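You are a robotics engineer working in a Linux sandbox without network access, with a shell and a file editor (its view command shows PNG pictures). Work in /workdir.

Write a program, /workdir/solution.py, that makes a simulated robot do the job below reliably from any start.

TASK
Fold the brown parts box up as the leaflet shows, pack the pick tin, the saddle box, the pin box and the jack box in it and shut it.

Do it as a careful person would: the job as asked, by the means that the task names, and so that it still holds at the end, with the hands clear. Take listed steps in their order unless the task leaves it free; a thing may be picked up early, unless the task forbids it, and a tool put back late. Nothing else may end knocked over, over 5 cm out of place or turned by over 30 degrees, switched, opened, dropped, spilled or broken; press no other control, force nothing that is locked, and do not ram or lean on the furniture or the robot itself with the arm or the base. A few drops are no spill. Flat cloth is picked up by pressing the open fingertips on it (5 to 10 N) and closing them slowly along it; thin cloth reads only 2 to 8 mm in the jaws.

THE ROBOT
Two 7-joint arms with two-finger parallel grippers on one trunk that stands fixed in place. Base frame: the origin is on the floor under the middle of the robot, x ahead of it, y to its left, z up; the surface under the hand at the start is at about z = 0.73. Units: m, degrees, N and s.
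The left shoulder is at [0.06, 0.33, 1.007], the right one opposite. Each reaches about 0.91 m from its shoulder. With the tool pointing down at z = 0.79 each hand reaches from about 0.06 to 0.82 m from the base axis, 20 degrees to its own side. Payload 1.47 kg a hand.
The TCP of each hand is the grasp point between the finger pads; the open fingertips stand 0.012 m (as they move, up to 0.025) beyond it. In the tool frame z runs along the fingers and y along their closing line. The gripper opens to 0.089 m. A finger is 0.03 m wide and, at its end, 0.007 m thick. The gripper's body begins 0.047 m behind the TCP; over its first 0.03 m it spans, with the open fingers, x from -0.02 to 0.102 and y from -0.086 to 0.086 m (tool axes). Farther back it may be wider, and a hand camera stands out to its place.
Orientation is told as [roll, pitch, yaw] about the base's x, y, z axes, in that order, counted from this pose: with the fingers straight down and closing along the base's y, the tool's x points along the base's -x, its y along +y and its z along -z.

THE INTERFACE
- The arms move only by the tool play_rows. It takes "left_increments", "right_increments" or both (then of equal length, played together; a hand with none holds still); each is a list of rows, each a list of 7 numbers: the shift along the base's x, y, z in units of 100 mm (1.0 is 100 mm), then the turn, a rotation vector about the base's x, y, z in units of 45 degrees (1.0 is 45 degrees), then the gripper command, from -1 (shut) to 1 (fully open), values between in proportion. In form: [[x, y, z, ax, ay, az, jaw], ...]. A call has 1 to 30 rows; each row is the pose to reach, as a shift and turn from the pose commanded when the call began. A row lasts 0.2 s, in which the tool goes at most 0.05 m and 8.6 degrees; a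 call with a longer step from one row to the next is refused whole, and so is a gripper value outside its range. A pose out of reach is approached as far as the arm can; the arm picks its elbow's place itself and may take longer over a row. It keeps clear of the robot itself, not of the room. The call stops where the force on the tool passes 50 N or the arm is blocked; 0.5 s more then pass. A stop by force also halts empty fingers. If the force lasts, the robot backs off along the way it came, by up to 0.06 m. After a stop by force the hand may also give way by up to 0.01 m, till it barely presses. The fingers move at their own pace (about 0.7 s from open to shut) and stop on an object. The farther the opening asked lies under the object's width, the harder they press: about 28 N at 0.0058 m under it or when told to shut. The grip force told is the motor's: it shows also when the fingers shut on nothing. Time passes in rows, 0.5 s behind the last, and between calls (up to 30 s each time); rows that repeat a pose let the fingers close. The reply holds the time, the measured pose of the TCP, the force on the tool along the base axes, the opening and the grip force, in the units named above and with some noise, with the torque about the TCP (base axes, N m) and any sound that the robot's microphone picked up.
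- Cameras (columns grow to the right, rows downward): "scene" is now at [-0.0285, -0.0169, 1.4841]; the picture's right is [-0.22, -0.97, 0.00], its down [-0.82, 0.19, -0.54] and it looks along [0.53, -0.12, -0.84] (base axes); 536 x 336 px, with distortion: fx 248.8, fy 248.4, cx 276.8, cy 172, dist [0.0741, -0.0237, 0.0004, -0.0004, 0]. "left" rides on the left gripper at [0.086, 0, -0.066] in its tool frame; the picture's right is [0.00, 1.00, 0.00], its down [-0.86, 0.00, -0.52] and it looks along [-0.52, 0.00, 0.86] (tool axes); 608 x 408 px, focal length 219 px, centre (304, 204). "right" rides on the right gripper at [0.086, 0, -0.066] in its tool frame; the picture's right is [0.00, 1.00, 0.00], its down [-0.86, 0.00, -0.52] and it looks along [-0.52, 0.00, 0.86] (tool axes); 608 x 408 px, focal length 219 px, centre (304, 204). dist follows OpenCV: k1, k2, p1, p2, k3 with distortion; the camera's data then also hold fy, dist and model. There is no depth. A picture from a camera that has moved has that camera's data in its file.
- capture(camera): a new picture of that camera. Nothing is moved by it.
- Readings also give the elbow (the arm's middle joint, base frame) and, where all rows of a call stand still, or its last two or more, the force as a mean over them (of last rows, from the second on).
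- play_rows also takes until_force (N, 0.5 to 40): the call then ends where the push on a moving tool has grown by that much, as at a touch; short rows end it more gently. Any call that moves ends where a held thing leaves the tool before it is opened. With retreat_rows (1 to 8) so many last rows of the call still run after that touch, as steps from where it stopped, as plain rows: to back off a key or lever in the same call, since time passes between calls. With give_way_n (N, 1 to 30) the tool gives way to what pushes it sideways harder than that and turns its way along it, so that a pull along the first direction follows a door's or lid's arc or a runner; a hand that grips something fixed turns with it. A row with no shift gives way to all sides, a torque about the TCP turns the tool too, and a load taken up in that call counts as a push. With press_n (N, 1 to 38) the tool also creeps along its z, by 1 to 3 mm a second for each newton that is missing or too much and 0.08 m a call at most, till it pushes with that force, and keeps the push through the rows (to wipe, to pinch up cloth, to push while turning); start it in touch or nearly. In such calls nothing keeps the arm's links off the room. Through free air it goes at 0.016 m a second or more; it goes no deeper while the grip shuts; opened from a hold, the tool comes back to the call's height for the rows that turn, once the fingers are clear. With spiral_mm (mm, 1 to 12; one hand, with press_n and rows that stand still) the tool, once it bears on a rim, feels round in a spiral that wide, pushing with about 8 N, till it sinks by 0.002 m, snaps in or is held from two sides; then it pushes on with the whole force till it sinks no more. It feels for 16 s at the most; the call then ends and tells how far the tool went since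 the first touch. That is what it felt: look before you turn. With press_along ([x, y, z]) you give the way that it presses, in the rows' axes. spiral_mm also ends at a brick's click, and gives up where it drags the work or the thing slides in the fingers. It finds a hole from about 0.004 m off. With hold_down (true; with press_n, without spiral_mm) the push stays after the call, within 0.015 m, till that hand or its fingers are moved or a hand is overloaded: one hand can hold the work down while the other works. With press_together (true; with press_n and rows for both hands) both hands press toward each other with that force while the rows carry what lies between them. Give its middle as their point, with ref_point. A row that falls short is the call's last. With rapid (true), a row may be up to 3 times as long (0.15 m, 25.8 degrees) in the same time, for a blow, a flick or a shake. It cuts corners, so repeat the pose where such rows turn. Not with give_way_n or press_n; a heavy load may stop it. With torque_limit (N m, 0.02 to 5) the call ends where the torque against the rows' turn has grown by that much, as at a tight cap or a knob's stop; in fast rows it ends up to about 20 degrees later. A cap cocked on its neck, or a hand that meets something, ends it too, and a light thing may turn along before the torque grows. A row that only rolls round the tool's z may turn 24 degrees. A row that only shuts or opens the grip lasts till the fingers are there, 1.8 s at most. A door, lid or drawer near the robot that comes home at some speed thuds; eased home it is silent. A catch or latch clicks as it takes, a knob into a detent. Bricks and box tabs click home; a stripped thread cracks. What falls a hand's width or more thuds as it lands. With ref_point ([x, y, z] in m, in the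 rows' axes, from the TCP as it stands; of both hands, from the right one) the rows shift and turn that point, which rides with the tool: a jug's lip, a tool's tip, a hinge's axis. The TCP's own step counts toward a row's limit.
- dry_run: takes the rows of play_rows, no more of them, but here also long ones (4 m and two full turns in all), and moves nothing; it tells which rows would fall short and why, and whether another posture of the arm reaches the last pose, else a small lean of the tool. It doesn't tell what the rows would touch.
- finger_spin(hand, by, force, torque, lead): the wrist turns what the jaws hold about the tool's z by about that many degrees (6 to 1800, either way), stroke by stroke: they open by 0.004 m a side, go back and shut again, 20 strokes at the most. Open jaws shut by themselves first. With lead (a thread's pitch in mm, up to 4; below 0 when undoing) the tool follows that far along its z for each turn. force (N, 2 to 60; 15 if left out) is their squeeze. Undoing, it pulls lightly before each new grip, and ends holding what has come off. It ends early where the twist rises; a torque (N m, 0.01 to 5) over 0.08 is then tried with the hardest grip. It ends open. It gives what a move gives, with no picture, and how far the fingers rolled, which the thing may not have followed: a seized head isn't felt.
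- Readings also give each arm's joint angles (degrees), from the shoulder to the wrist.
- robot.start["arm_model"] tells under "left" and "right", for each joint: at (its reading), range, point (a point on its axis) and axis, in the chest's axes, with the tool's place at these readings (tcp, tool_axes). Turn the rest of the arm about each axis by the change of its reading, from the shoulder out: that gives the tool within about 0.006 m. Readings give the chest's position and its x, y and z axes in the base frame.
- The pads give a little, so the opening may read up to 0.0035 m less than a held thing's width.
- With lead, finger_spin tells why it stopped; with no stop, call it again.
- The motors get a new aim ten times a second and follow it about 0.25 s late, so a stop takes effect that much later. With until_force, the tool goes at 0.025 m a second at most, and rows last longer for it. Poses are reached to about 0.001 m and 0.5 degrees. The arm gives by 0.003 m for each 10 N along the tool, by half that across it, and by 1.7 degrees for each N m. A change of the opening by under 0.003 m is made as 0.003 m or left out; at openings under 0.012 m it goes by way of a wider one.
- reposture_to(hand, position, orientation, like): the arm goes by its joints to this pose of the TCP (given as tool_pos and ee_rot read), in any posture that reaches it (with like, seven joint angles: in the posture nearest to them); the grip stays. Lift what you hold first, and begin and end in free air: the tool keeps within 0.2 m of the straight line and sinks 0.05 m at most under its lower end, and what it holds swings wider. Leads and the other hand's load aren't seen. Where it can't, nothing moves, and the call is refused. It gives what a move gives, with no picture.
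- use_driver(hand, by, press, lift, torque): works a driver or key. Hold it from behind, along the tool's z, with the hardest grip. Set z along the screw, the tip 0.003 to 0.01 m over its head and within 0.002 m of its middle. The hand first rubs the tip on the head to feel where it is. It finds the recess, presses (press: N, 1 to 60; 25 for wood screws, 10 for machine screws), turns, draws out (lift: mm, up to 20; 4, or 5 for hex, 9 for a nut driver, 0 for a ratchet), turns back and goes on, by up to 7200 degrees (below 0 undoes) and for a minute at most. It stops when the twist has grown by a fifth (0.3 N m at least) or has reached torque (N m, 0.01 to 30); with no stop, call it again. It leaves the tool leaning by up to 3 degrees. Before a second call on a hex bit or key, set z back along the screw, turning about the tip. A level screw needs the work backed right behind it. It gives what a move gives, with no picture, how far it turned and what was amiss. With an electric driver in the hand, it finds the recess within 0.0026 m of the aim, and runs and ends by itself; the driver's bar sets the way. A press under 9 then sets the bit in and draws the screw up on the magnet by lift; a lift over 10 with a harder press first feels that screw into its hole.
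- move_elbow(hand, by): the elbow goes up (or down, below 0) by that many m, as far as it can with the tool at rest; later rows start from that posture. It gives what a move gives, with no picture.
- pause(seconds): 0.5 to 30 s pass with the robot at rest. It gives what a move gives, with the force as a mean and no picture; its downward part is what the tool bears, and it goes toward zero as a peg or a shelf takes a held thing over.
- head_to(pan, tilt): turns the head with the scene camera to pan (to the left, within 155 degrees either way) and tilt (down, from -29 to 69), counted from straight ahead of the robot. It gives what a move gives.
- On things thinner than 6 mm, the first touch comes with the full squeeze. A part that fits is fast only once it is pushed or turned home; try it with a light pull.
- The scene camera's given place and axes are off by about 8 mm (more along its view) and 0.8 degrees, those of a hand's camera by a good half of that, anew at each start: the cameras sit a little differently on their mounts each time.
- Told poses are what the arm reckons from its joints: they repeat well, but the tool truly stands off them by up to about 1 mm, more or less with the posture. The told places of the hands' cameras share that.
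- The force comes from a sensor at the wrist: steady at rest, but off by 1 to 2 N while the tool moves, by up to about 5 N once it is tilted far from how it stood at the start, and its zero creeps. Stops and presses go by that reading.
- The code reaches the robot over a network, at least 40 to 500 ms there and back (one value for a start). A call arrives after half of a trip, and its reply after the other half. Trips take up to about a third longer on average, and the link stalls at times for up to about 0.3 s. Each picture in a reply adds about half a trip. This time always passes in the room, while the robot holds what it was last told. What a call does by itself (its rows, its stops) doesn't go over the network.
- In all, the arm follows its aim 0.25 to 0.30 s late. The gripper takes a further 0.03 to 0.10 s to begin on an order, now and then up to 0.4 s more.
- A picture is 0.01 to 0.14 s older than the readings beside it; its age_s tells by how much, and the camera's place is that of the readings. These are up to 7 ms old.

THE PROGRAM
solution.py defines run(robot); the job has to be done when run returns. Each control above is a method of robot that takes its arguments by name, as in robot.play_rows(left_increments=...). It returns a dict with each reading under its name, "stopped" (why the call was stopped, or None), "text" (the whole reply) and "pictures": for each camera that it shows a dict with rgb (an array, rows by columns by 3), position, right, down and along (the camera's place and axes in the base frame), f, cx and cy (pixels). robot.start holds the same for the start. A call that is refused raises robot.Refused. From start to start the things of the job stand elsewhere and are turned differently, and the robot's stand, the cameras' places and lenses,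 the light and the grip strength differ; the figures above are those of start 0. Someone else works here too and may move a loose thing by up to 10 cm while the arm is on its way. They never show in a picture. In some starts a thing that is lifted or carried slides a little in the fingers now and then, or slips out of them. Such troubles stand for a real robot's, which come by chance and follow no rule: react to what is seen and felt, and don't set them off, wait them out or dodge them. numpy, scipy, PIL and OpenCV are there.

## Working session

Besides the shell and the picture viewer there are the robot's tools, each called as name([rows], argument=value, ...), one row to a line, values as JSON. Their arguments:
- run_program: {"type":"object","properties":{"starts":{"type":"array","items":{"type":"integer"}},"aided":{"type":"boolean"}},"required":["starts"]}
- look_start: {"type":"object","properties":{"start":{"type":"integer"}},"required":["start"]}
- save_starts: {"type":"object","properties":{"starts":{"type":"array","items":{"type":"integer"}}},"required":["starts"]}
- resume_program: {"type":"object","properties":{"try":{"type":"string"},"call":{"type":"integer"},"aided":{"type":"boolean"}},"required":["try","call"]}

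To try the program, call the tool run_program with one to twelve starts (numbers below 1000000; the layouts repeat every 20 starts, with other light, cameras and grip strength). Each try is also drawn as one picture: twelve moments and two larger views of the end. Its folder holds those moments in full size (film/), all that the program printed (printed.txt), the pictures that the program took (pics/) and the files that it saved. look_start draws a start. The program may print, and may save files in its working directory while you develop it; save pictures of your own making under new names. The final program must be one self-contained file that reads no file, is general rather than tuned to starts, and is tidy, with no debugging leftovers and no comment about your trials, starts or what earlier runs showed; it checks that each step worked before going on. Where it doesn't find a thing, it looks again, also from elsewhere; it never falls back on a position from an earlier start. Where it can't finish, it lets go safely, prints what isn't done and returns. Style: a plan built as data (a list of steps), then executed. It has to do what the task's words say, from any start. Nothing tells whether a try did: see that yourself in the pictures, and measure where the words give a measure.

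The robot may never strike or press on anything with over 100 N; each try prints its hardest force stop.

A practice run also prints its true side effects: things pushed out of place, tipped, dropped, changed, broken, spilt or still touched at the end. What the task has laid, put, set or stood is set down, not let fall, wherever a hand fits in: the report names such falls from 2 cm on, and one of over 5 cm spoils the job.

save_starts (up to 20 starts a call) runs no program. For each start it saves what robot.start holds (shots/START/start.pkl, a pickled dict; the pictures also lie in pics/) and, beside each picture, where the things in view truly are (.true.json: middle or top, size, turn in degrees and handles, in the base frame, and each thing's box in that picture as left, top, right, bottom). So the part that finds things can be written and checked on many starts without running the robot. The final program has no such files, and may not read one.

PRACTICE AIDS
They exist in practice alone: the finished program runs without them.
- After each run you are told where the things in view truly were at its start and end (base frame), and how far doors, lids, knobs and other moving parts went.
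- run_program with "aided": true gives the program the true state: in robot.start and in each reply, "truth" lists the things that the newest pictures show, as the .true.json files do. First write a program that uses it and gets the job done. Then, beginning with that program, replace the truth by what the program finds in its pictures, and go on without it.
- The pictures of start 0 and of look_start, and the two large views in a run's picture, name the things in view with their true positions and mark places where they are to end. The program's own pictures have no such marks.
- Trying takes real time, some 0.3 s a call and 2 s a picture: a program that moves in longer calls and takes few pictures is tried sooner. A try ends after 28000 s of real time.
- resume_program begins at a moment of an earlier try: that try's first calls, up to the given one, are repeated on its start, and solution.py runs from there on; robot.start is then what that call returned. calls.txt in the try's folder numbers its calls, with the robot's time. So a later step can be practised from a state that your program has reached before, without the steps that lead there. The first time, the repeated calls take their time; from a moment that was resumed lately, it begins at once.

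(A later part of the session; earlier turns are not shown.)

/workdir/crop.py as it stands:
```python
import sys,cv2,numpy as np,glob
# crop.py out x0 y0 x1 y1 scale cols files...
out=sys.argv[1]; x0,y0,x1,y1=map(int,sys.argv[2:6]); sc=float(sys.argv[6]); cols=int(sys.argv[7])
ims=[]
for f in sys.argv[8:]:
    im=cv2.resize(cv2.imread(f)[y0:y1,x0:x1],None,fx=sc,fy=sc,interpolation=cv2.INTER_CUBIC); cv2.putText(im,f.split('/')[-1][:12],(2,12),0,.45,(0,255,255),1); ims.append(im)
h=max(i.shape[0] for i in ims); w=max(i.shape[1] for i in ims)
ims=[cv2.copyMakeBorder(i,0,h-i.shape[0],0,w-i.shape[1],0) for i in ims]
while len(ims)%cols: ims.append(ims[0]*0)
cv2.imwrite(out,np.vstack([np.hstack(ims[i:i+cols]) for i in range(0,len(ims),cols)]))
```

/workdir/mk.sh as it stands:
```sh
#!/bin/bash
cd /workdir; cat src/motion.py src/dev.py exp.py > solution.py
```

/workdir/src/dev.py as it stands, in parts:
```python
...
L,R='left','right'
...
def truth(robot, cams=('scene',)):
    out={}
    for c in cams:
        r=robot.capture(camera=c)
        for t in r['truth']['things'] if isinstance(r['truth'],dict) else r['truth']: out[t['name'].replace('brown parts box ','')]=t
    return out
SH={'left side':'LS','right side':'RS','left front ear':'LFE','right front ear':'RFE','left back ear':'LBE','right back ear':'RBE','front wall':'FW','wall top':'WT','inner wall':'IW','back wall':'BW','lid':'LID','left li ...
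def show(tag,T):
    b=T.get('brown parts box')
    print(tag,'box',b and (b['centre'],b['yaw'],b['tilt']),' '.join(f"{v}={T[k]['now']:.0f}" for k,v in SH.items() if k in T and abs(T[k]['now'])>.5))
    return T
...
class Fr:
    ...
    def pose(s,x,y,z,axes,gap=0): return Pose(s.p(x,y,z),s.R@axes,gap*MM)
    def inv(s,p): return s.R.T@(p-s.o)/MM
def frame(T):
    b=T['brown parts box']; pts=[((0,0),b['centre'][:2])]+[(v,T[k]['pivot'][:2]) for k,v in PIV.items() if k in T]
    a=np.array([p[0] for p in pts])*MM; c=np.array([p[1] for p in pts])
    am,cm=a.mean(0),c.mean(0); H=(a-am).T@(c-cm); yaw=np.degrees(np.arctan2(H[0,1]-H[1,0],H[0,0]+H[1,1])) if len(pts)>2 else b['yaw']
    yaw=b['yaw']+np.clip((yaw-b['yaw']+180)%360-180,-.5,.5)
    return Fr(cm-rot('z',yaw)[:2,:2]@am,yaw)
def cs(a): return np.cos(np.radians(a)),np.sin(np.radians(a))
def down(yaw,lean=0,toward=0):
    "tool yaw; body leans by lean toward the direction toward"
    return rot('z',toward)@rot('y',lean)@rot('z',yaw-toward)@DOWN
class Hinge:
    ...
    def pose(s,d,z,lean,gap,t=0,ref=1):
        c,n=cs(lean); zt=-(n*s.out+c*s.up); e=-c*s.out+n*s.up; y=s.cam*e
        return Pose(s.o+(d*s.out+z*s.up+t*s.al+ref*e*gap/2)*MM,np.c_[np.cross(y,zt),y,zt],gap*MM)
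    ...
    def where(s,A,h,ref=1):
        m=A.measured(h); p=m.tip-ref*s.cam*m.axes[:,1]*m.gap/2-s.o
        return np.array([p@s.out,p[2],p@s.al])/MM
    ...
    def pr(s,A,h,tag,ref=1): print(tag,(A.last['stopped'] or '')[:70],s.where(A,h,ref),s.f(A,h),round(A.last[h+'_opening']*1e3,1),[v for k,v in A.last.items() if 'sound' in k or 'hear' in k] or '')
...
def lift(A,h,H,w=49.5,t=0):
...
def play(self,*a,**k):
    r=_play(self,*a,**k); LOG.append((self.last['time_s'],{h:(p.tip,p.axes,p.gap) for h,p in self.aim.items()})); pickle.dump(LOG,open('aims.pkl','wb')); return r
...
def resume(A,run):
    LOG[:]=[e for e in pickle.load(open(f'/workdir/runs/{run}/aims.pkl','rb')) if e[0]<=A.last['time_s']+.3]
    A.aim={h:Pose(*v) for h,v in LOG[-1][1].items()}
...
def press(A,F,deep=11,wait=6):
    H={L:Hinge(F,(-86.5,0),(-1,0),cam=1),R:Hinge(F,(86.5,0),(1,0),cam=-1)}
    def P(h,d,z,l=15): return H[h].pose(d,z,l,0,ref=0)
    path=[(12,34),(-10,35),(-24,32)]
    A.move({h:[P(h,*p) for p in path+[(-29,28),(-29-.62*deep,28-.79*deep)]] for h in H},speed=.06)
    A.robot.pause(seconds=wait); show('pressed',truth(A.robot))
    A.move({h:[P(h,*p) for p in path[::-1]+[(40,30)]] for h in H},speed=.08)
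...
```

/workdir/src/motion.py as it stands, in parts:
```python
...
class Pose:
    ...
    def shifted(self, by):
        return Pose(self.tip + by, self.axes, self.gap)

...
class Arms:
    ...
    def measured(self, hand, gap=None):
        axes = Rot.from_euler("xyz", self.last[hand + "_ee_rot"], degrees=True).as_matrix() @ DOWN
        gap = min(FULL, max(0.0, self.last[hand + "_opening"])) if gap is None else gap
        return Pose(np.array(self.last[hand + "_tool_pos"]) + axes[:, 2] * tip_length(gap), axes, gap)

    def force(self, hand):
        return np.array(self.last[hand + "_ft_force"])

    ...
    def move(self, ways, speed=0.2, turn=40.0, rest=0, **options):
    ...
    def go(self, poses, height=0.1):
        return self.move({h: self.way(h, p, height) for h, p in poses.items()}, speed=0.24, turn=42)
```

resume_program(try="031_start0", call=61, aided=true)

```text
start 0: the program ran to its end; ended at 124 s after 21 calls; force stops 0; side effects: none; picture: runs/032_start0/film.png
truly, at the start (base frame, m): brown parts box middle [0.424, 0.0, 0.731], turned -104.0 degrees; pick tin middle [0.458, -0.197, 0.738], turned 12.0 degrees; brown parts box inside top [0.425, -0.001, 0.733], turned -104.0 degrees; saddle box middle [0.362, -0.173, 0.738], turned 10.0 degrees; pin box middle [0.55, -0.21, 0.738], turned -13.0 degrees; jack box middle [0.416, -0.293, 0.739], turned -17.0 degrees; brown parts box left side middle [0.45, 0.108, 0.731], turned to 0.0 degrees (shut 90.0, open 0.0); brown parts box left back ear middle [0.541, 0.085, 0.731], turned to 0.0 degrees (shut 90.0, open 0.0); brown parts box back wall middle [0.515, -0.022, 0.731], turned to -0.0 degrees (shut 90.0, open 0.0); brown parts box left front ear middle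 [0.358, 0.13, 0.731], turned to -0.0 degrees (shut 90.0, open 0.0); brown parts box front wall middle [0.332, 0.022, 0.731], turned to -0.0 degrees (shut 90.0, open 0.0); brown parts box wall top middle [0.305, 0.029, 0.731], turned to -0.0 degrees (shut 90.0, open 0.0); thumb nut middle [0.508, -0.572, 0.896], turned -90.0 degrees; brown parts box left lid wing middle [0.627, 0.053, 0.731], turned to 0.0 degrees (shut 90.0, open 0.0); brown parts box lid middle [0.601, -0.044, 0.731], turned to -0.0 degrees (shut 90.0, open 0.0); brown parts box right side middle [0.397, -0.108, 0.731], turned to 0.0 degrees (shut 90.0, open 0.0)
truly, at the end (base frame, m): brown parts box middle [0.428, 0.021, 0.732], turned -91.0 degrees; pick tin middle [0.329, -0.421, 0.738], turned 0.0 degrees; brown parts box inside top [0.429, 0.021, 0.733], turned -91.0 degrees; saddle box middle [0.33, -0.341, 0.738], turned 0.0 degrees; pin box middle [0.419, -0.401, 0.738], turned 0.0 degrees; jack box middle [0.416, -0.293, 0.739], turned -17.0 degrees; brown parts box left side middle [0.429, 0.108, 0.756], turned to 88.5 degrees (shut 90.0, open 0.0); brown parts box right side middle [0.427, -0.066, 0.756], turned to 88.5 degrees (shut 90.0, open 0.0); brown parts box right back ear middle [0.519, -0.075, 0.756], turned to -16.4 degrees (shut 90.0, open 0.0); brown parts box left front ear middle [0.335, 0.117, 0.756], turned to -15.7 degrees (shut 90.0, open 0.0); brown parts box left back ear middle [0.521, 0.114, 0.756], turned to -16.0 degrees (shut 90.0, open 0.0); brown parts box right front ear middle [0.333, -0.073, 0.756], turned to -16.1 degrees (shut 90.0, open 0.0); brown parts box front wall middle [0.334, 0.022, 0.732], turned to 0.0 degrees (shut 90.0, open 0.0); brown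 parts box back wall middle [0.521, 0.02, 0.732], turned to -0.0 degrees (shut 90.0, open 0.0); brown parts box wall top middle [0.306, 0.023, 0.732], turned to 0.0 degrees (shut 90.0, open 0.0); brown parts box right lid wing middle [0.612, -0.082, 0.732], turned to 0.2 degrees (shut 90.0, open 0.0)
truly, parts that move: brown parts box left side turns from 90 (shut) to 0 (open) degrees: 0 at the start, 0 to 150.4 on the way, 88.5 at the end; brown parts box left back ear turns from 90 (shut) to 0 (open) degrees: 0 at the start, -36.2 to 0 on the way, -16 at the end; brown parts box back wall turns from 90 (shut) to 0 (open) degrees: -0 at the start, -0 to 0.1 on the way, -0 at the end; brown parts box left front ear turns from 90 (shut) to 0 (open) degrees: -0 at the start, -35.7 to -0 on the way, -15.7 at the end; brown parts box front wall turns from 90 (shut) to 0 (open) degrees: -0 at the start, -0 to -0 on the way, 0 at the end; brown parts box wall top turns from 90 (shut) to 0 (open) degrees: -0 at the start, -0 to -0 on the way, 0 at the end; brown parts box left lid wing turns from 90 (shut) to 0 (open) degrees: 0 at the start, 0 to 0 on the way, 0 at the end; brown parts box lid turns from 90 (shut) to 0 (open) degrees: -0 at the start, -0 to -0 on the way, -0 at the end
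(-29, 28) [(([-29.6,  28.3]), ([1.1, 1.6]), 0.0), (([-29.5,  28.3]), ([0.4, 1.9]), 0.0)] [141.7, 142.2, -19.4, -20.5]
(-24, 32) [(([-24.3,  32.8]), ([0.7, 1.5]), 0.0), (([-23.9,  31.8]), ([0.2, 1.4]), 0.0)] [133.3, 133.5, -16.0, -16.4]
(-10, 35) [(([-9.8, 35.6]), ([0.1, 1.9]), 0.0), (([-10.4,  35.9]), ([-0.3,  2.2]), 0.0)] [115.1, 115.8, -16.0, -16.4]
(0, 35) [(([ 0.3, 34.3]), ([1. , 0.2]), 0.0), (([-0.1, 35.3]), ([0.4, 0.5]), 0.0)] [105.9, 104.0, -16.0, -16.4]
(12, 34) [(([11.5, 34.1]), ([0.4, 0.3]), 0.0), (([11.4, 34. ]), ([ 0.3, -0.3]), 0.0)] [90.9, 89.5, -16.0, -16.4]
(25, 32) [(([24.9, 31.7]), ([0.2, 0. ]), 0.0), (([25.4, 31.7]), ([-0.1,  0. ]), 0.0)] [88.5, 88.5, -16.0, -16.4]
(40, 30) [(([39.9, 29.4]), ([0.4, 0.5]), 0.0), (([39.5, 30.4]), ([0.2, 0.3]), 0.0)] [88.5, 88.5, -16.0, -16.4]
0 [(([39.9, 29.4]), ([0.4, 0.5]), 0.0), (([39.5, 30.4]), ([0.2, 0.3]), 0.0)] [88.5, 88.5, -16.0, -16.4]
1 [(([39.9, 29.4]), ([0.4, 0.5]), 0.0), (([39.5, 30.4]), ([0.2, 0.3]), 0.0)] [88.5, 88.5, -16.0, -16.4]
2 [(([39.9, 29.4]), ([0.4, 0.5]), 0.0), (([39.5, 30.4]), ([0.2, 0.3]), 0.0)] [88.5, 88.5, -16.0, -16.4]
```

```bash
cd /workdir
cat >> src/dev.py <<'E'
def curl(A,h,H,w=103,t=0):
    l0=5; g=50
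    A.go({h:H.pose(w+8,20,l0,g,t)},.09); A.move({h:[H.pose(w+8,8,l0,g,t),H.pose(w+8,-2,l0,g,t)]},speed=.04); z0=H.where(A,h)[1]; H.pr(A,h,'table')
    A.move({h:[H.pose(w+4,z0,l0,g,t),H.pose(w-6,z0,l0,g,t)]},speed=.03); H.pr(A,h,'load')
    def arc(a,r,lean,gap,under=1.2): return H.pose(r*cs(a)[0]+under*cs(a)[1],z0+1.2+r*cs(a)[1]-under*cs(a)[0],lean,gap,t)
    A.move({h:[H.pose(*p,t) for p in ((96,14,15,50),(93,27,30,50),(87,38,45,40),(78,44,48,36),(68,44,48,36),(55,40,48,30))]},speed=.04,turn=25); H.pr(A,h,'under')
    return arc
E
cat > exp.py <<'E'
def run(robot):
    A=Arms(robot); resume(A,'031_start0')
    F=frame(truth(robot))
    ax=A.aim[L].axes; A.move({L:[F.pose(0,8,14,ax),F.pose(0,25,14,ax),F.pose(0,25,8,ax),F.pose(0,25,-2,ax)]},speed=.04)
    F=frame(truth(robot)); print(F.o,F.yaw)
    H=Hinge(F,(0,-69.1),(0,-1),cam=-1); h=R
    def s(tag,ref=1): H.pr(A,h,tag,ref); show('',truth(robot))
    arc=curl(A,R,H)
    A.move({h:[arc(55,45,35,20),arc(75,43,15,20),arc(90,43,0,20)]},speed=.06); s('up')
    A.move({h:[arc(70,43,20,20),arc(50,43,40,24)]},speed=.05); A.move({h:[arc(47,125,40,24),H.pose(105,70,25,0,ref=0),H.pose(85,45,25,0,ref=0)]},speed=.1); s('off')
    for p in ((65,52),(45,65),(15,75),(-10,75),(-30,65),(-40,50),(-42,35),(-38,27)):
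        A.move({h:H.pose(*p,20,0,ref=0)},speed=.05); s(p,0)
E
./mk.sh
```

```text
(no output)
```

resume_program(try="031_start0", call=95, aided=true)

```text
start 0: the program ran to its end; ended at 218 s after 28 calls; force stops 0; side effects: parts box is still touched; picture: runs/033_start0/film.png
truly, at the start (base frame, m): brown parts box middle [0.424, 0.0, 0.731], turned -104.0 degrees; pick tin middle [0.458, -0.197, 0.738], turned 12.0 degrees; brown parts box inside top [0.425, -0.001, 0.733], turned -104.0 degrees; saddle box middle [0.362, -0.173, 0.738], turned 10.0 degrees; pin box middle [0.55, -0.21, 0.738], turned -13.0 degrees; jack box middle [0.416, -0.293, 0.739], turned -17.0 degrees; brown parts box left side middle [0.45, 0.108, 0.731], turned to 0.0 degrees (shut 90.0, open 0.0); brown parts box left back ear middle [0.541, 0.085, 0.731], turned to 0.0 degrees (shut 90.0, open 0.0); brown parts box back wall middle [0.515, -0.022, 0.731], turned to -0.0 degrees (shut 90.0, open 0.0); brown parts box left front ear middle [0.358, 0.13, 0.731], turned to -0.0 degrees (shut 90.0, open 0.0); brown parts box front wall middle [0.332, 0.022, 0.731], turned to -0.0 degrees (shut 90.0, open 0.0); brown parts box wall top middle [0.305, 0.029, 0.731], turned to -0.0 degrees (shut 90.0, open 0.0); thumb nut middle [0.508, -0.572, 0.896], turned -90.0 degrees; brown parts box left lid wing middle [0.627, 0.053, 0.731], turned to 0.0 degrees (shut 90.0, open 0.0); brown parts box lid middle [0.601, -0.044, 0.731], turned to -0.0 degrees (shut 90.0, open 0.0); brown parts box right side middle [0.397, -0.108, 0.731], turned to 0.0 degrees (shut 90.0, open 0.0)
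truly, at the end (base frame, m): brown parts box middle [0.459, 0.047, 0.731], turned -1.0 degrees; brown parts box inside top [0.459, 0.048, 0.733], turned -1.0 degrees; brown parts box front wall middle [0.457, -0.046, 0.737], turned to 13.8 degrees (shut 90.0, open 0.0); brown parts box inner wall middle [0.456, -0.08, 0.772], turned to 2.9 degrees (shut 90.0, open 0.0); brown parts box wall top middle [0.457, -0.071, 0.747], turned to 54.8 degrees (shut 90.0, open 0.0); brown parts box left front ear middle [0.397, -0.027, 0.758], turned to 71.4 degrees (shut 90.0, open 0.0); brown parts box right front ear middle [0.518, -0.031, 0.758], turned to 69.1 degrees (shut 90.0, open 0.0); brown parts box left side middle [0.37, 0.048, 0.756], turned to 85.8 degrees (shut 90.0, open 0.0); brown parts box right side middle [0.547, 0.045, 0.756], turned to 86.7 degrees (shut 90.0, open 0.0); brown parts box left back ear middle [0.399, 0.119, 0.758], turned to 78.7 degrees (shut 90.0, open 0.0); brown parts box right back ear middle [0.521, 0.117, 0.757], turned to 77.1 degrees (shut 90.0, open 0.0); brown parts box back wall middle [0.46, 0.14, 0.731], turned to 0.0 degrees (shut 90.0, open 0.0); brown parts box lid middle [0.462, 0.229, 0.732], turned to -0.0 degrees (shut 90.0, open 0.0); brown parts box left lid wing middle [0.362, 0.234, 0.732], turned to 0.0 degrees (shut 90.0, open 0.0); brown parts box right lid wing middle [0.562, 0.23, 0.732], turned to 0.2 degrees (shut 90.0, open 0.0); brown parts box lid flap middle [0.463, 0.313, 0.732], turned to -0.0 degrees (shut 90.0, open 0.0)
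truly, parts that move: brown parts box left side turns from 90 (shut) to 0 (open) degrees: 0 at the start, 0 to 150.4 on the way, 85.8 at the end; brown parts box left back ear turns from 90 (shut) to 0 (open) degrees: 0 at the start, -36.1 to 139.3 on the way, 78.7 at the end; brown parts box back wall turns from 90 (shut) to 0 (open) degrees: -0 at the start, -0 to 0.2 on the way, 0 at the end; brown parts box left front ear turns from 90 (shut) to 0 (open) degrees: -0 at the start, -35.6 to 140.9 on the way, 71.4 at the end; brown parts box front wall turns from 90 (shut) to 0 (open) degrees: -0 at the start, -0 to 15.6 on the way, 13.8 at the end; brown parts box wall top turns from 90 (shut) to 0 (open) degrees: -0 at the start, -0 to 89.8 on the way, 54.8 at the end; brown parts box left lid wing turns from 90 (shut) to 0 (open) degrees: 0 at the start, 0 to 0 on the way, 0 at the end; brown parts box lid turns from 90 (shut) to 0 (open) degrees: -0 at the start, -0.2 to -0 on the way, -0 at the end
[0.5 0.  0.7] -0.7277252837071444
table  [110.7   0.5  -0.5] [ 0.5  5.7 -2.1] 50.1 
load  [101.8   0.9   0.3] [6.6 0.2 0.1] 50.8 
under  [58.7 40.   0.7] [ 6.4  1.3 -0.3] 30.4 
STOP 203 stopped in row 8 (right hand): the held thing left the tool; the commanded pose is now the measured one
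up stopped in row 8 (right hand): the held thing left the tool; the comma [ 4.8 47.3  0.7] [1.4 1.5 0. ] 18.9 
 box ([0.459, 0.045, 0.731], -1.0, 0) LS=86 RS=87 LFE=73 RFE=70 LBE=79 RBE=77 FW=16 WT=89 IW=6
off  [84.8 44.3  0.8] [-0.  -0.2  0.4] 0.0 
 box ([0.459, 0.047, 0.731], -1.0, 0) LS=86 RS=87 LFE=71 RFE=69 LBE=79 RBE=77 FW=14 WT=55 IW=3
(65, 52)  [65.2 51.5  1. ] [-0.3 -0.1  0.3] 0.0 
 box ([0.459, 0.047, 0.731], -1.0, 0) LS=86 RS=87 LFE=71 RFE=69 LBE=79 RBE=77 FW=14 WT=55 IW=3
(45, 65)  [44.2 65.1  0.8] [0.1 0.1 0.1] 0.0 
 box ([0.459, 0.047, 0.731], -1.0, 0) LS=86 RS=87 LFE=71 RFE=69 LBE=79 RBE=77 FW=14 WT=55 IW=3
(15, 75)  [14.7 75.1  0.4] [ 0.1 -0.1  0.2] 0.0 
 box ([0.459, 0.047, 0.731], -1.0, 0) LS=86 RS=87 LFE=71 RFE=69 LBE=79 RBE=77 FW=14 WT=55 IW=3
(-10, 75)  [-10.5  75.2   1.1] [-0.  -0.3  0.2] 0.0 
 box ([0.459, 0.047, 0.731], -1.0, 0) LS=86 RS=87 LFE=71 RFE=69 LBE=79 RBE=77 FW=14 WT=55 IW=3
(-30, 65)  [-30.4  64.3   0.7] [-0.2  0.2  0.1] 0.0 
 box ([0.459, 0.047, 0.731], -1.0, 0) LS=86 RS=87 LFE=71 RFE=69 LBE=79 RBE=77 FW=14 WT=55 IW=3
(-40, 50)  [-39.9  49.4   0.6] [0.1 0.2 0.6] 0.0 
 box ([0.459, 0.047, 0.731], -1.0, 0) LS=86 RS=87 LFE=71 RFE=69 LBE=79 RBE=77 FW=14 WT=55 IW=3
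(-42, 35)  [-42.7  34.6   0.2] [-0.1  0.3  0.6] 0.0 
 box ([0.459, 0.047, 0.731], -1.0, 0) LS=86 RS=87 LFE=71 RFE=69 LBE=79 RBE=77 FW=14 WT=55 IW=3
(-38, 27)  [-38.2  27.4   0.6] [-0.  -0.2  0.6] 0.0 
 box ([0.459, 0.047, 0.731], -1.0, 0) LS=86 RS=87 LFE=71 RFE=69 LBE=79 RBE=77 FW=14 WT=55 IW=3
```

```bash
cd /workdir && cat runs/024_start0/printed.txt runs/025_start0/printed.txt | cut -c1-200; python3 crop.py v/a.png 0 0 2000 2000 1 3 $(ls runs/033_start0/film/0[1-6]*); python3 -c "
import cv2;print(cv2.imread('/workdir/v/a.png').shape)"
```

```text
/workdir/runs/024_start0 True
pitch  [99.2 12.  -0.1] [8.  0.8 0. ] 30.8 
 box ([0.454, 0.016, 0.731], -1.0, 0) LS=67 RS=67 LFE=71 RFE=70 LBE=71 RBE=69 FW=2 WT=4 IW=4
in  [94.  11.5  1.2] [16.   1.6  0.2] 31.6 
 box ([0.456, 0.02, 0.731], -1.0, 0) LS=67 RS=67 LFE=71 RFE=70 LBE=71 RBE=69 FW=1 WT=5 IW=4
STOP 174 stopped in row 4 (left hand): the force on the tool passed its limit at 50 N (the readings are from after the stop); the commanded pose is now the mea
up stopped in row 4 (left hand): the force on the tool passed its limit a [80.3 24.2  2.3] [-0.1  0.8 -0.1] 23.7 
 box ([0.457, 0.042, 0.731], -2.0, 0) LS=67 RS=67 LFE=70 RFE=69 LBE=71 RBE=68 FW=1 WT=-1 IW=-1
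off  [86.9 91.4 -1. ] [-0.2  0.   0.1] 24.4 
 box ([0.458, 0.042, 0.731], -2.0, 0) LS=67 RS=67 LFE=70 RFE=69 LBE=71 RBE=68 FW=1 WT=-1 IW=-1
time 6.5526392459869385
(93, 27, 30, 50)  [97.1 26.5 -0.3] [6.7 0.4 0.4] 50.8 
 box ([0.454, 0.014, 0.731], -1.0, 0) LS=67 RS=67 LFE=71 RFE=70 LBE=71 RBE=69 FW=7 WT=8 IW=7
(87, 38, 45, 40)  [91.9 36.7 -0.2] [ 7.9  1.8 -0.1] 41.6 
 box ([0.454, 0.015, 0.731], -1.0, 0) LS=67 RS=67 LFE=71 RFE=70 LBE=71 RBE=69 FW=7 WT=14 IW=13
(78, 44, 48, 36)  [81.5 43.9  0.3] [ 6.9  2.9 -0.2] 36.8 
 box ([0.454, 0.015, 0.731], -1.0, 0) LS=67 RS=67 LFE=71 RFE=70 LBE=71 RBE=69 FW=4 WT=32 IW=16
(68, 44, 48, 36)  [68.9 42.2 -0.4] [ 3.7 -0.3 -0. ] 36.8 
 box ([0.454, 0.015, 0.731], -1.0, 0) LS=67 RS=67 LFE=71 RFE=70 LBE=71 RBE=69 FW=16 WT=27 IW=10
(55, 40, 48, 30)  [56.5 38.9 -0.7] [4.6 0.2 1.1] 30.4 
 box ([0.454, 0.015, 0.731], -1.0, 0) LS=67 RS=67 LFE=71 RFE=70 LBE=71 RBE=69 FW=23 WT=27 IW=9
up  [ 1.3 43.  -2. ] [ 3.5  0.9 -1.3] 20.4 
 box ([0.454, 0.015, 0.731], -1.0, 0) LS=64 RS=64 LFE=90 RFE=90 LBE=71 RBE=69 FW=88 WT=12 IW=3
off  [84.5 91.9 -1.1] [0.4 0.2 0.6] 23.1 
 box ([0.454, 0.015, 0.731], -1.0, 0) LS=64 RS=64 LFE=71 RFE=70 LBE=71 RBE=69 FW=42 WT=12 IW=3
time 9.971415996551514
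(800, 1920, 3)
```

View /workdir/v/a.png

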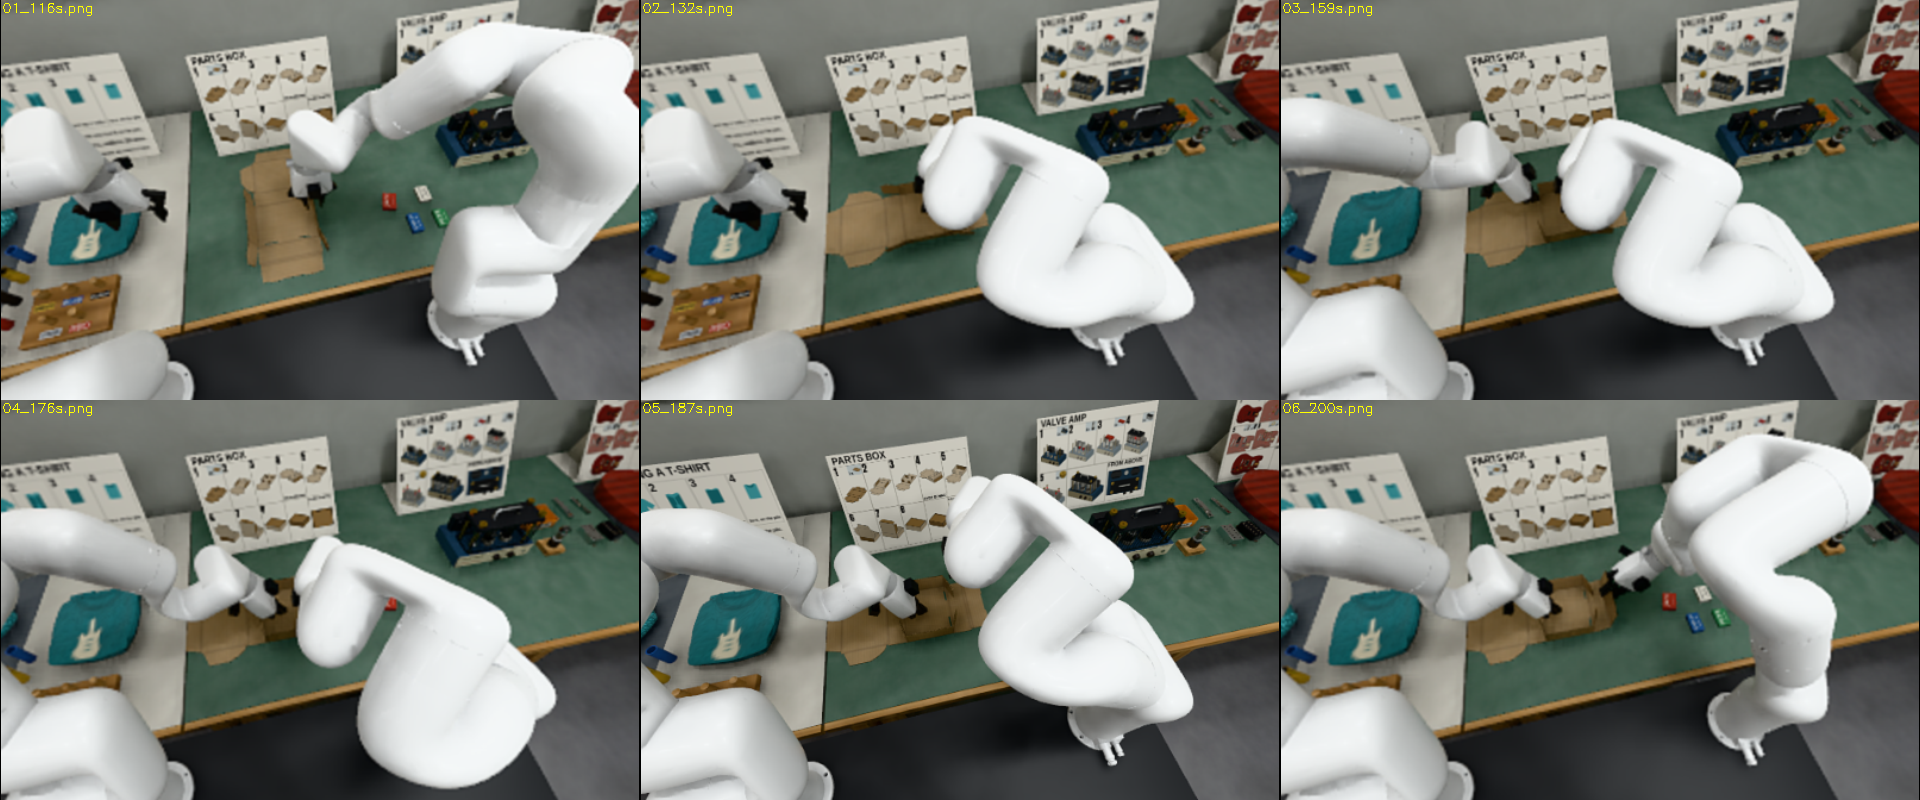

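```bash
cd /workdir && cat > exp.py <<'E'
def run(robot):
    A=Arms(robot); resume(A,'031_start0')
    F=frame(truth(robot))
    def fl(): print('   L',F.inv(A.measured(L).tip),F.R.T@A.force(L),end=' ')
    fl()
    ax=A.aim[L].axes; A.move({L:[F.pose(0,8,14,ax),F.pose(0,25,14,ax),F.pose(0,25,8,ax),F.pose(0,25,-2,ax)]},speed=.04); fl()
    ax=down(270,18,90); A.move({L:[F.pose(0,25,14,ax),F.pose(0,18,14,ax),F.pose(0,18,8,ax),F.pose(0,18,-4,ax)]},speed=.04); fl()
    F=frame(show('',truth(robot)))
    H=Hinge(F,(0,-69.1),(0,-1),cam=-1); h=R
    def s(tag,ref=1): H.pr(A,h,tag,ref); fl(); show('',truth(robot))
    lift(A,R,Hinge(F,(0,-118.1),(0,-1),cam=-1),w=54); s('in')
    for p in ((85,10,38,24),(76,26,42,24),(60,40,42,24),(40,55,30,24)):
        A.move({h:H.pose(*p)},speed=.05); s(p)
    A.move({h:[H.pose(60,40,42,24),H.pose(76,26,42,24)]},speed=.05); A.move({h:[H.pose(115,40,42,24),H.pose(115,40,25,0,ref=0),H.pose(85,30,25,0,ref=0)]},speed=.1); s('off')
    for p in ((65,45),(45,60),(15,72),(-10,75),(-30,65),(-40,50),(-42,35),(-38,27)):
        A.move({h:H.pose(*p,20,0,ref=0)},speed=.05); s(p,0)
E
python3 - <<'E'
import re
s=open('/workdir/src/dev.py').read()
s=s.replace("print(tag,'box',b and (b['centre'],b['yaw'],b['tilt']),' '.join(f\"{v}={T[k]['now']:.0f}\" for k,v in SH.items() if k in T and abs(T[k]['now'])>.5))",
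"now={v:round(T[k]['now']) for k,v in SH.items() if k in T}; print(tag,b and [round(c*1e3) for c in b['centre']]+[round(b['yaw']),b['tilt']],' '.join(f'{v}={n}' for v,n in now.items() if abs(n-SEEN.get(v,0))>1.5)); SEEN.update({v:n for v,n in now.items() if abs(n-SEEN.get(v,0))>1.5})")
s=s.replace("def show(","SEEN={}\ndef show(")
open('/workdir/src/dev.py','w').write(s)
E
./mk.sh
```

```text
(no output)
```

resume_program(try="031_start0", call=95, aided=true)

```text
start 0: the program ran to its end; ended at 223 s after 38 calls; force stops 0; side effects: parts box is still touched; picture: runs/034_start0/film.png
truly, at the start (base frame, m): brown parts box middle [0.424, 0.0, 0.731], turned -104.0 degrees; pick tin middle [0.458, -0.197, 0.738], turned 12.0 degrees; brown parts box inside top [0.425, -0.001, 0.733], turned -104.0 degrees; saddle box middle [0.362, -0.173, 0.738], turned 10.0 degrees; pin box middle [0.55, -0.21, 0.738], turned -13.0 degrees; jack box middle [0.416, -0.293, 0.739], turned -17.0 degrees; brown parts box left side middle [0.45, 0.108, 0.731], turned to 0.0 degrees (shut 90.0, open 0.0); brown parts box left back ear middle [0.541, 0.085, 0.731], turned to 0.0 degrees (shut 90.0, open 0.0); brown parts box back wall middle [0.515, -0.022, 0.731], turned to -0.0 degrees (shut 90.0, open 0.0); brown parts box left front ear middle [0.358, 0.13, 0.731], turned to -0.0 degrees (shut 90.0, open 0.0); brown parts box front wall middle [0.332, 0.022, 0.731], turned to -0.0 degrees (shut 90.0, open 0.0); brown parts box wall top middle [0.305, 0.029, 0.731], turned to -0.0 degrees (shut 90.0, open 0.0); thumb nut middle [0.508, -0.572, 0.896], turned -90.0 degrees; brown parts box left lid wing middle [0.627, 0.053, 0.731], turned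 to 0.0 degrees (shut 90.0, open 0.0); brown parts box lid middle [0.601, -0.044, 0.731], turned to -0.0 degrees (shut 90.0, open 0.0); brown parts box right side middle [0.397, -0.108, 0.731], turned to 0.0 degrees (shut 90.0, open 0.0)
truly, at the end (base frame, m): brown parts box middle [0.461, 0.015, 0.731], turned -1.0 degrees; brown parts box inside top [0.461, 0.017, 0.733], turned -1.0 degrees; brown parts box front wall middle [0.459, -0.078, 0.732], turned to 0.4 degrees (shut 90.0, open 0.0); brown parts box left front ear middle [0.398, -0.059, 0.759], turned to 71.3 degrees (shut 90.0, open 0.0); brown parts box back wall middle [0.462, 0.109, 0.731], turned to 0.1 degrees (shut 90.0, open 0.0); brown parts box right front ear middle [0.521, -0.062, 0.759], turned to 69.0 degrees (shut 90.0, open 0.0); brown parts box left back ear middle [0.399, 0.087, 0.759], turned to 78.9 degrees (shut 90.0, open 0.0); brown parts box right back ear middle [0.524, 0.086, 0.758], turned to 77.4 degrees (shut 90.0, open 0.0); brown parts box left side middle [0.371, 0.017, 0.756], turned to 83.0 degrees (shut 90.0, open 0.0); brown parts box right side middle [0.549, 0.014, 0.756], turned to 84.5 degrees (shut 90.0, open 0.0); brown parts box wall top middle [0.459, -0.106, 0.732], turned to -0.4 degrees (shut 90.0, open 0.0); brown parts box inner wall middle [0.458, -0.134, 0.732], turned to -0.4 degrees (shut 90.0, open 0.0); brown parts box lid middle [0.463, 0.198, 0.732], turned to -0.1 degrees (shut 90.0, open 0.0); brown parts box left lid wing middle [0.363, 0.202, 0.732], turned to 0.0 degrees (shut 90.0, open 0.0); brown parts box right lid wing middle [0.564, 0.199, 0.732], turned to 0.2 degrees (shut 90.0, open 0.0); brown parts box lid flap middle [0.464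, 0.282, 0.732], turned to -0.0 degrees (shut 90.0, open 0.0)
truly, parts that move: brown parts box left side turns from 90 (shut) to 0 (open) degrees: 0 at the start, 0 to 83 on the way, 83 at the end; brown parts box left back ear turns from 90 (shut) to 0 (open) degrees: 0 at the start, 0 to 79 on the way, 78.9 at the end; brown parts box back wall turns from 90 (shut) to 0 (open) degrees: -0 at the start, -0 to 0.1 on the way, 0.1 at the end; brown parts box left front ear turns from 90 (shut) to 0 (open) degrees: -0 at the start, -0 to 71.4 on the way, 71.3 at the end; brown parts box front wall turns from 90 (shut) to 0 (open) degrees: -0 at the start, -0 to 4.5 on the way, 0.4 at the end; brown parts box wall top turns from 90 (shut) to 0 (open) degrees: -0 at the start, -0.4 to 13.4 on the way, -0.4 at the end; brown parts box left lid wing turns from 90 (shut) to 0 (open) degrees: 0 at the start, 0 to 0 on the way, 0 at the end; brown parts box lid turns from 90 (shut) to 0 (open) degrees: -0 at the start, -0.1 to -0 on the way, -0.1 at the end
   L [-0.8  9.7  8.4] [-4.2  3.6 22.9]    L [ 2.1 24.7  8.1] [-6.6  4.8 24. ]    L [ 2.7 17.5  6.9] [-6.4  3.9 22.3]  [458, 15, 731, -1, 0] LS=83 RS=84 LFE=71 RFE=69 LBE=79 RBE=77
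table  [59.5  0.6  0.2] [ 0.4  5.5 -1.7] 50.1 
load  [52.7  0.6  0.3] [10.5  1.1  0.5] 51.6 
lift  [44.  31.6  2.1] [11.6  2.6 -0.1] 51.6 
in  [43.5  7.   0.3] [0.3 0.7 0.2] 23.7 
in  [92.5  7.   0.3] [0.3 0.7 0.2] 23.7 
   L [ 1.8 19.3  6.7] [-3.7  4.2 21.3]  [460, 16, 731, -1, 0] 
(85, 10, 38, 24)  [85.  10.3 -0.4] [0.1 0.  0.1] 24.1 
   L [ 1.8 19.3  6.7] [-3.6  4.1 20.9]  [460, 16, 731, -1, 0] 
(76, 26, 42, 24)  [76.1 26.5 -0.4] [ 0.1 -0.2  0.4] 24.1 
   L [ 1.9 19.2  6.7] [-3.3  4.4 21.1]  [460, 16, 731, -1, 0] 
(60, 40, 42, 24)  [59.9 40.   0.1] [-0.5 -0.3  0.1] 24.1 
   L [ 1.9 19.2  6.7] [-3.3  3.9 20.7]  [460, 16, 731, -1, 0] 
(40, 55, 30, 24)  [40.  55.8  0.4] [-0.3 -0.5  0.5] 24.1 
   L [ 2.  19.1  6.7] [-3.2  3.7 20.7]  [460, 16, 731, -1, 0] 
off  [85.  29.8  0.1] [-0.1 -0.1  0.5] 0.0 
   L [ 2.1 19.   6.7] [-3.1  3.5 20.4]  [460, 15, 731, -1, 0] 
(65, 45)  [65.  45.6  0.5] [ 0.3 -0.3  0.2] 0.0 
   L [ 2.1 19.   6.7] [-2.9  3.5 20.6]  [460, 15, 731, -1, 0] 
(45, 60)  [44.3 60.6  0.3] [-0.3  0.   0.2] 0.0 
   L [ 2.1 19.   6.7] [-2.7  3.5 20.3]  [460, 15, 731, -1, 0] 
(15, 72)  [14.6 72.3  0.5] [-0.  -0.2  0.3] 0.0 
   L [ 2.5 18.8  6.8] [-2.8  3.6 20.9]  [460, 15, 731, -1, 0] 
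(-10, 75)  [-11.1  75.3  -0.3] [0.1 0.  0.4] 0.0 
   L [ 2.5 18.8  6.8] [-2.6  3.5 20.5]  [461, 15, 731, -1, 0] 
(-30, 65)  [-31.1  65.3   0.1] [-0.5 -0.3  0.3] 0.0 
   L [ 2.5 18.7  6.8] [-3.   3.7 20.9]  [461, 15, 731, -1, 0] 
(-40, 50)  [-40.6  50.4  -0. ] [-0.1  0.2  0.6] 0.0 
   L [ 2.5 18.8  6.8] [-2.5  3.4 20.8]  [461, 15, 731, -1, 0] 
(-42, 35)  [-42.3  34.9   0.5] [0.1 0.1 0.1] 0.0 
   L [ 2.5 18.8  6.8] [-2.4  3.2 20.6]  [461, 15, 731, -1, 0] 
(-38, 27)  [-38.4  27.1   0.2] [-0.4  0.1  0.2] 0.0 
   L [ 2.5 18.6  6.8] [-2.6  3.4 20.5]  [461, 15, 731, -1, 0]
```

```bash
cd /workdir
cat > exp.py <<'E'
def run(robot):
    A=Arms(robot); resume(A,'031_start0')
    F=frame(truth(robot))
    def fl(): print('   L',F.inv(A.measured(L).tip),F.R.T@A.force(L),end=' ')
    ax=down(270,18,90); A.move({L:[F.pose(0,8,14,ax),F.pose(0,18,14,ax),F.pose(0,18,8,ax),F.pose(0,18,-6,ax)]},speed=.04,rest=2); fl()
    A.move({L:A.aim[L].shifted(A.force(L)*[1,1,0]/1400)},rest=2); fl()
    F=frame(show('',truth(robot)))
    H=Hinge(F,(0,-69.1),(0,-1),cam=-1); h=R
    def s(tag,ref=1): H.pr(A,h,tag,ref); fl(); show('',truth(robot))
    w=103; g=50
    A.go({h:H.pose(w+6,20,3,g)},.08); A.move({h:[H.pose(w+6,8,3,g),H.pose(w+6,-2,3,g)]},speed=.04); z0=H.where(A,h)[1]; H.pr(A,h,'table')
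    A.move({h:H.pose(w+6,z0,3,g)})
    A.play({h:[A.aim[h]]*8},press_n=8,press_along=list(-H.out)); s('edge')
    e=H.where(A,h)[0]
    for d,z,l in ((-3,20,12),(-9,34,20),(-17,44,28),(-28,52,35)):
        d0=H.where(A,h)[0]
        A.move({h:H.pose(d0+d-(0 if z==20 else last),z,l,g)},speed=.012,press_n=8,press_along=list(-H.out)); last=d; s((d,z))
    A.move({h:[A.aim[h].shifted(H.out*.03)]},speed=.03); s('off')
E
./mk.sh
```

```text
(no output)
```

resume_program(try="031_start0", call=95, aided=true)

```text
start 0: the program ran to its end; ended at 210 s after 19 calls; force stops 0; side effects: parts box is still touched; picture: runs/035_start0/film.png
truly, at the start (base frame, m): brown parts box middle [0.424, 0.0, 0.731], turned -104.0 degrees; pick tin middle [0.458, -0.197, 0.738], turned 12.0 degrees; brown parts box inside top [0.425, -0.001, 0.733], turned -104.0 degrees; saddle box middle [0.362, -0.173, 0.738], turned 10.0 degrees; pin box middle [0.55, -0.21, 0.738], turned -13.0 degrees; jack box middle [0.416, -0.293, 0.739], turned -17.0 degrees; brown parts box left side middle [0.45, 0.108, 0.731], turned to 0.0 degrees (shut 90.0, open 0.0); brown parts box left back ear middle [0.541, 0.085, 0.731], turned to 0.0 degrees (shut 90.0, open 0.0); brown parts box back wall middle [0.515, -0.022, 0.731], turned to -0.0 degrees (shut 90.0, open 0.0); brown parts box left front ear middle [0.358, 0.13, 0.731], turned to -0.0 degrees (shut 90.0, open 0.0); brown parts box front wall middle [0.332, 0.022, 0.731], turned to -0.0 degrees (shut 90.0, open 0.0); brown parts box wall top middle [0.305, 0.029, 0.731], turned to -0.0 degrees (shut 90.0, open 0.0); thumb nut middle [0.508, -0.572, 0.896], turned -90.0 degrees; brown parts box left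 lid wing middle [0.627, 0.053, 0.731], turned to 0.0 degrees (shut 90.0, open 0.0); brown parts box lid middle [0.601, -0.044, 0.731], turned to -0.0 degrees (shut 90.0, open 0.0); brown parts box right side middle [0.397, -0.108, 0.731], turned to 0.0 degrees (shut 90.0, open 0.0)
truly, at the end (base frame, m): brown parts box middle [0.457, 0.017, 0.731], turned 0.0 degrees; pick tin middle [0.329, -0.421, 0.738], turned 0.0 degrees; brown parts box inside top [0.457, 0.019, 0.733], turned 0.0 degrees; saddle box middle [0.33, -0.341, 0.738], turned 0.0 degrees; pin box middle [0.419, -0.401, 0.738], turned 0.0 degrees; jack box middle [0.416, -0.293, 0.739], turned -17.0 degrees; brown parts box back wall middle [0.458, 0.111, 0.731], turned to 0.1 degrees (shut 90.0, open 0.0); brown parts box left back ear middle [0.395, 0.089, 0.759], turned to 79.0 degrees (shut 90.0, open 0.0); brown parts box inner wall middle [0.456, -0.131, 0.738], turned to -1.0 degrees (shut 90.0, open 0.0); brown parts box right back ear middle [0.52, 0.088, 0.758], turned to 77.4 degrees (shut 90.0, open 0.0); brown parts box wall top middle [0.456, -0.105, 0.732], turned to 13.4 degrees (shut 90.0, open 0.0); brown parts box right side middle [0.546, 0.016, 0.756], turned to 84.5 degrees (shut 90.0, open 0.0); brown parts box left side middle [0.368, 0.018, 0.756], turned to 83.0 degrees (shut 90.0, open 0.0); brown parts box front wall middle [0.456, -0.077, 0.731], turned to -0.0 degrees (shut 90.0, open 0.0); brown parts box left front ear middle [0.395, -0.057, 0.759], turned to 71.3 degrees (shut 90.0, open 0.0); brown parts box right front ear middle [0.518, -0.06, 0.759], turned to 69.0 degrees (shut 90.0, open 0.0)
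truly, parts that move: brown parts box left side turns from 90 (shut) to 0 (open) degrees: 0 at the start, 0 to 83 on the way, 83 at the end; brown parts box left back ear turns from 90 (shut) to 0 (open) degrees: 0 at the start, 0 to 79 on the way, 79 at the end; brown parts box back wall turns from 90 (shut) to 0 (open) degrees: -0 at the start, -0 to 0.1 on the way, 0.1 at the end; brown parts box left front ear turns from 90 (shut) to 0 (open) degrees: -0 at the start, -0 to 71.4 on the way, 71.3 at the end; brown parts box front wall turns from 90 (shut) to 0 (open) degrees: -0 at the start, -0 to 9.2 on the way, -0 at the end; brown parts box wall top turns from 90 (shut) to 0 (open) degrees: -0 at the start, -0 to 38 on the way, 13.4 at the end; brown parts box left lid wing turns from 90 (shut) to 0 (open) degrees: 0 at the start, 0 to 0 on the way, 0 at the end; brown parts box lid turns from 90 (shut) to 0 (open) degrees: -0 at the start, -0.1 to -0 on the way, -0.1 at the end
   L [ 3.  16.9  6.3] [-7.   3.5 25.8]    L [ 2.9 16.9  6.5] [ 1.1 -1.  21.2]  [457, 15, 731, -1, 0] LS=83 RS=84 LFE=71 RFE=69 LBE=79 RBE=77
table  [109.2   0.6   0. ] [ 0.7  7.3 -3.3] 50.1 
edge  [101.3   0.9  -0.4] [ 7.4  1.  -0. ] 50.8 
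   L [ 0.7 18.3  6.5] [ 0.9  0.  21.6]  [457, 15, 731, -1, 0] 
(-3, 20)  [97.1 19.5  0.2] [ 7.9  0.6 -0.3] 51.2 
   L [ 0.8 19.5  6.8] [ 0.6  1.8 22.4]  [457, 16, 731, -1, 0] FW=5 WT=6 IW=6
(-9, 34)  [91.3 35.2  0.6] [ 6.3  1.1 -0.3] 50.8 
   L [ 0.8 19.9  6.8] [ 1.1  1.9 21.9]  [457, 17, 731, -1, 0] FW=9 WT=11 IW=10
(-17, 44)  [85.2 44.4  0.9] [ 7.6  2.7 -0.4] 51.2 
   L [ 0.8 20.   6.8] [ 1.   2.3 22.2]  [457, 17, 731, 0, 0] WT=18 IW=14
(-28, 52)  [74.2 51.7  0.7] [5.4 2.6 1.2] 50.4 
   L [ 0.8 20.4  6.8] [ 0.8  2.2 22.5]  [457, 17, 731, 0, 0] FW=6 WT=38
off  [99.6 51.2 -0.9] [-0.1 -0.2  0.2] 49.7 
   L [ 0.8 20.4  6.8] [ 0.9  2.2 22.3]  [457, 17, 731, 0, 0] FW=0 WT=13 IW=-1
```

```bash
cd /workdir
cat >> src/dev.py <<'E'
def hold(A,h,F,x,y,toward,yaw=None,lean=18,deep=12,go=True):
    ax=down(toward+180 if yaw is None else yaw,lean,toward); z=3+15*cs(lean)[1]
    if go: A.go({h:F.pose(x,y,z+6,ax)})
    else: A.move({h:[A.aim[h].shifted([0,0,.02]),F.pose(x,y,z+6,ax)]},speed=.06)
    A.move({h:[F.pose(x,y,z,ax),F.pose(x,y,z-deep,ax)]},speed=.03,rest=2)
    A.move({h:A.aim[h].shifted(A.force(h)*[1,1,0]/1600)},rest=1); print('hold',F.inv(A.measured(h).tip),F.R.T@A.force(h))
def pry(A,h,H,w,path,n=8,t=0):
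    g=50
    A.go({h:H.pose(w+6,20,3,g,t)},.08); A.move({h:[H.pose(w+6,8,3,g,t),H.pose(w+6,-2,3,g,t)]},speed=.04); z0=H.where(A,h)[1]
    A.move({h:H.pose(w+6,z0,3,g,t)})
    A.play({h:[A.aim[h]]*8},press_n=n,press_along=list(-H.out)); H.pr(A,h,'edge')
    e=H.where(A,h)[0]
    A.move({h:[H.pose(e+d,z0+z,l,g,t) for d,z,l in path]},speed=.018,press_n=n,press_along=list(-H.out)); H.pr(A,h,'top'); show('',truth(A.robot))
    return e,z0
E
cat > exp.py <<'E'
def run(robot):
    A=Arms(robot); resume(A,'031_start0')
    F=frame(truth(robot))
    hold(A,L,F,0,18,90,go=False)
    F=frame(show('',truth(robot)))
    H=Hinge(F,(0,-69.1),(0,-1),cam=-1); h=R
    def s(tag,ref=1): H.pr(A,h,tag,ref); show('',truth(robot))
    e,z0=pry(A,R,H,103,((-3,20,12),(-9,34,20),(-17,44,28),(-28,52,35),(-40,57,38)))
    A.move({h:[H.pose(85,48,38,50),H.pose(105,35,38,40)]},speed=.04); A.move({h:H.pose(110,z0+5.4,38,24)},speed=.06); s('back')
    for p in ((85,8,38,24),(72,24,42,24),(58,40,42,24),(38,55,30,24)):
        A.move({h:H.pose(*p)},speed=.05); s(p)
    A.move({h:[H.pose(60,40,42,24),H.pose(76,26,42,24)]},speed=.05); A.move({h:[H.pose(115,40,42,24),H.pose(115,40,25,0,ref=0),H.pose(85,30,25,0,ref=0)]},speed=.1); s('off')
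    for p in ((65,45),(45,60),(15,72),(-10,75),(-30,65),(-40,50),(-42,35),(-38,27)):
        A.move({h:H.pose(*p,20,0,ref=0)},speed=.05); s(p,0)
E
./mk.sh
```

```text
(no output)
```

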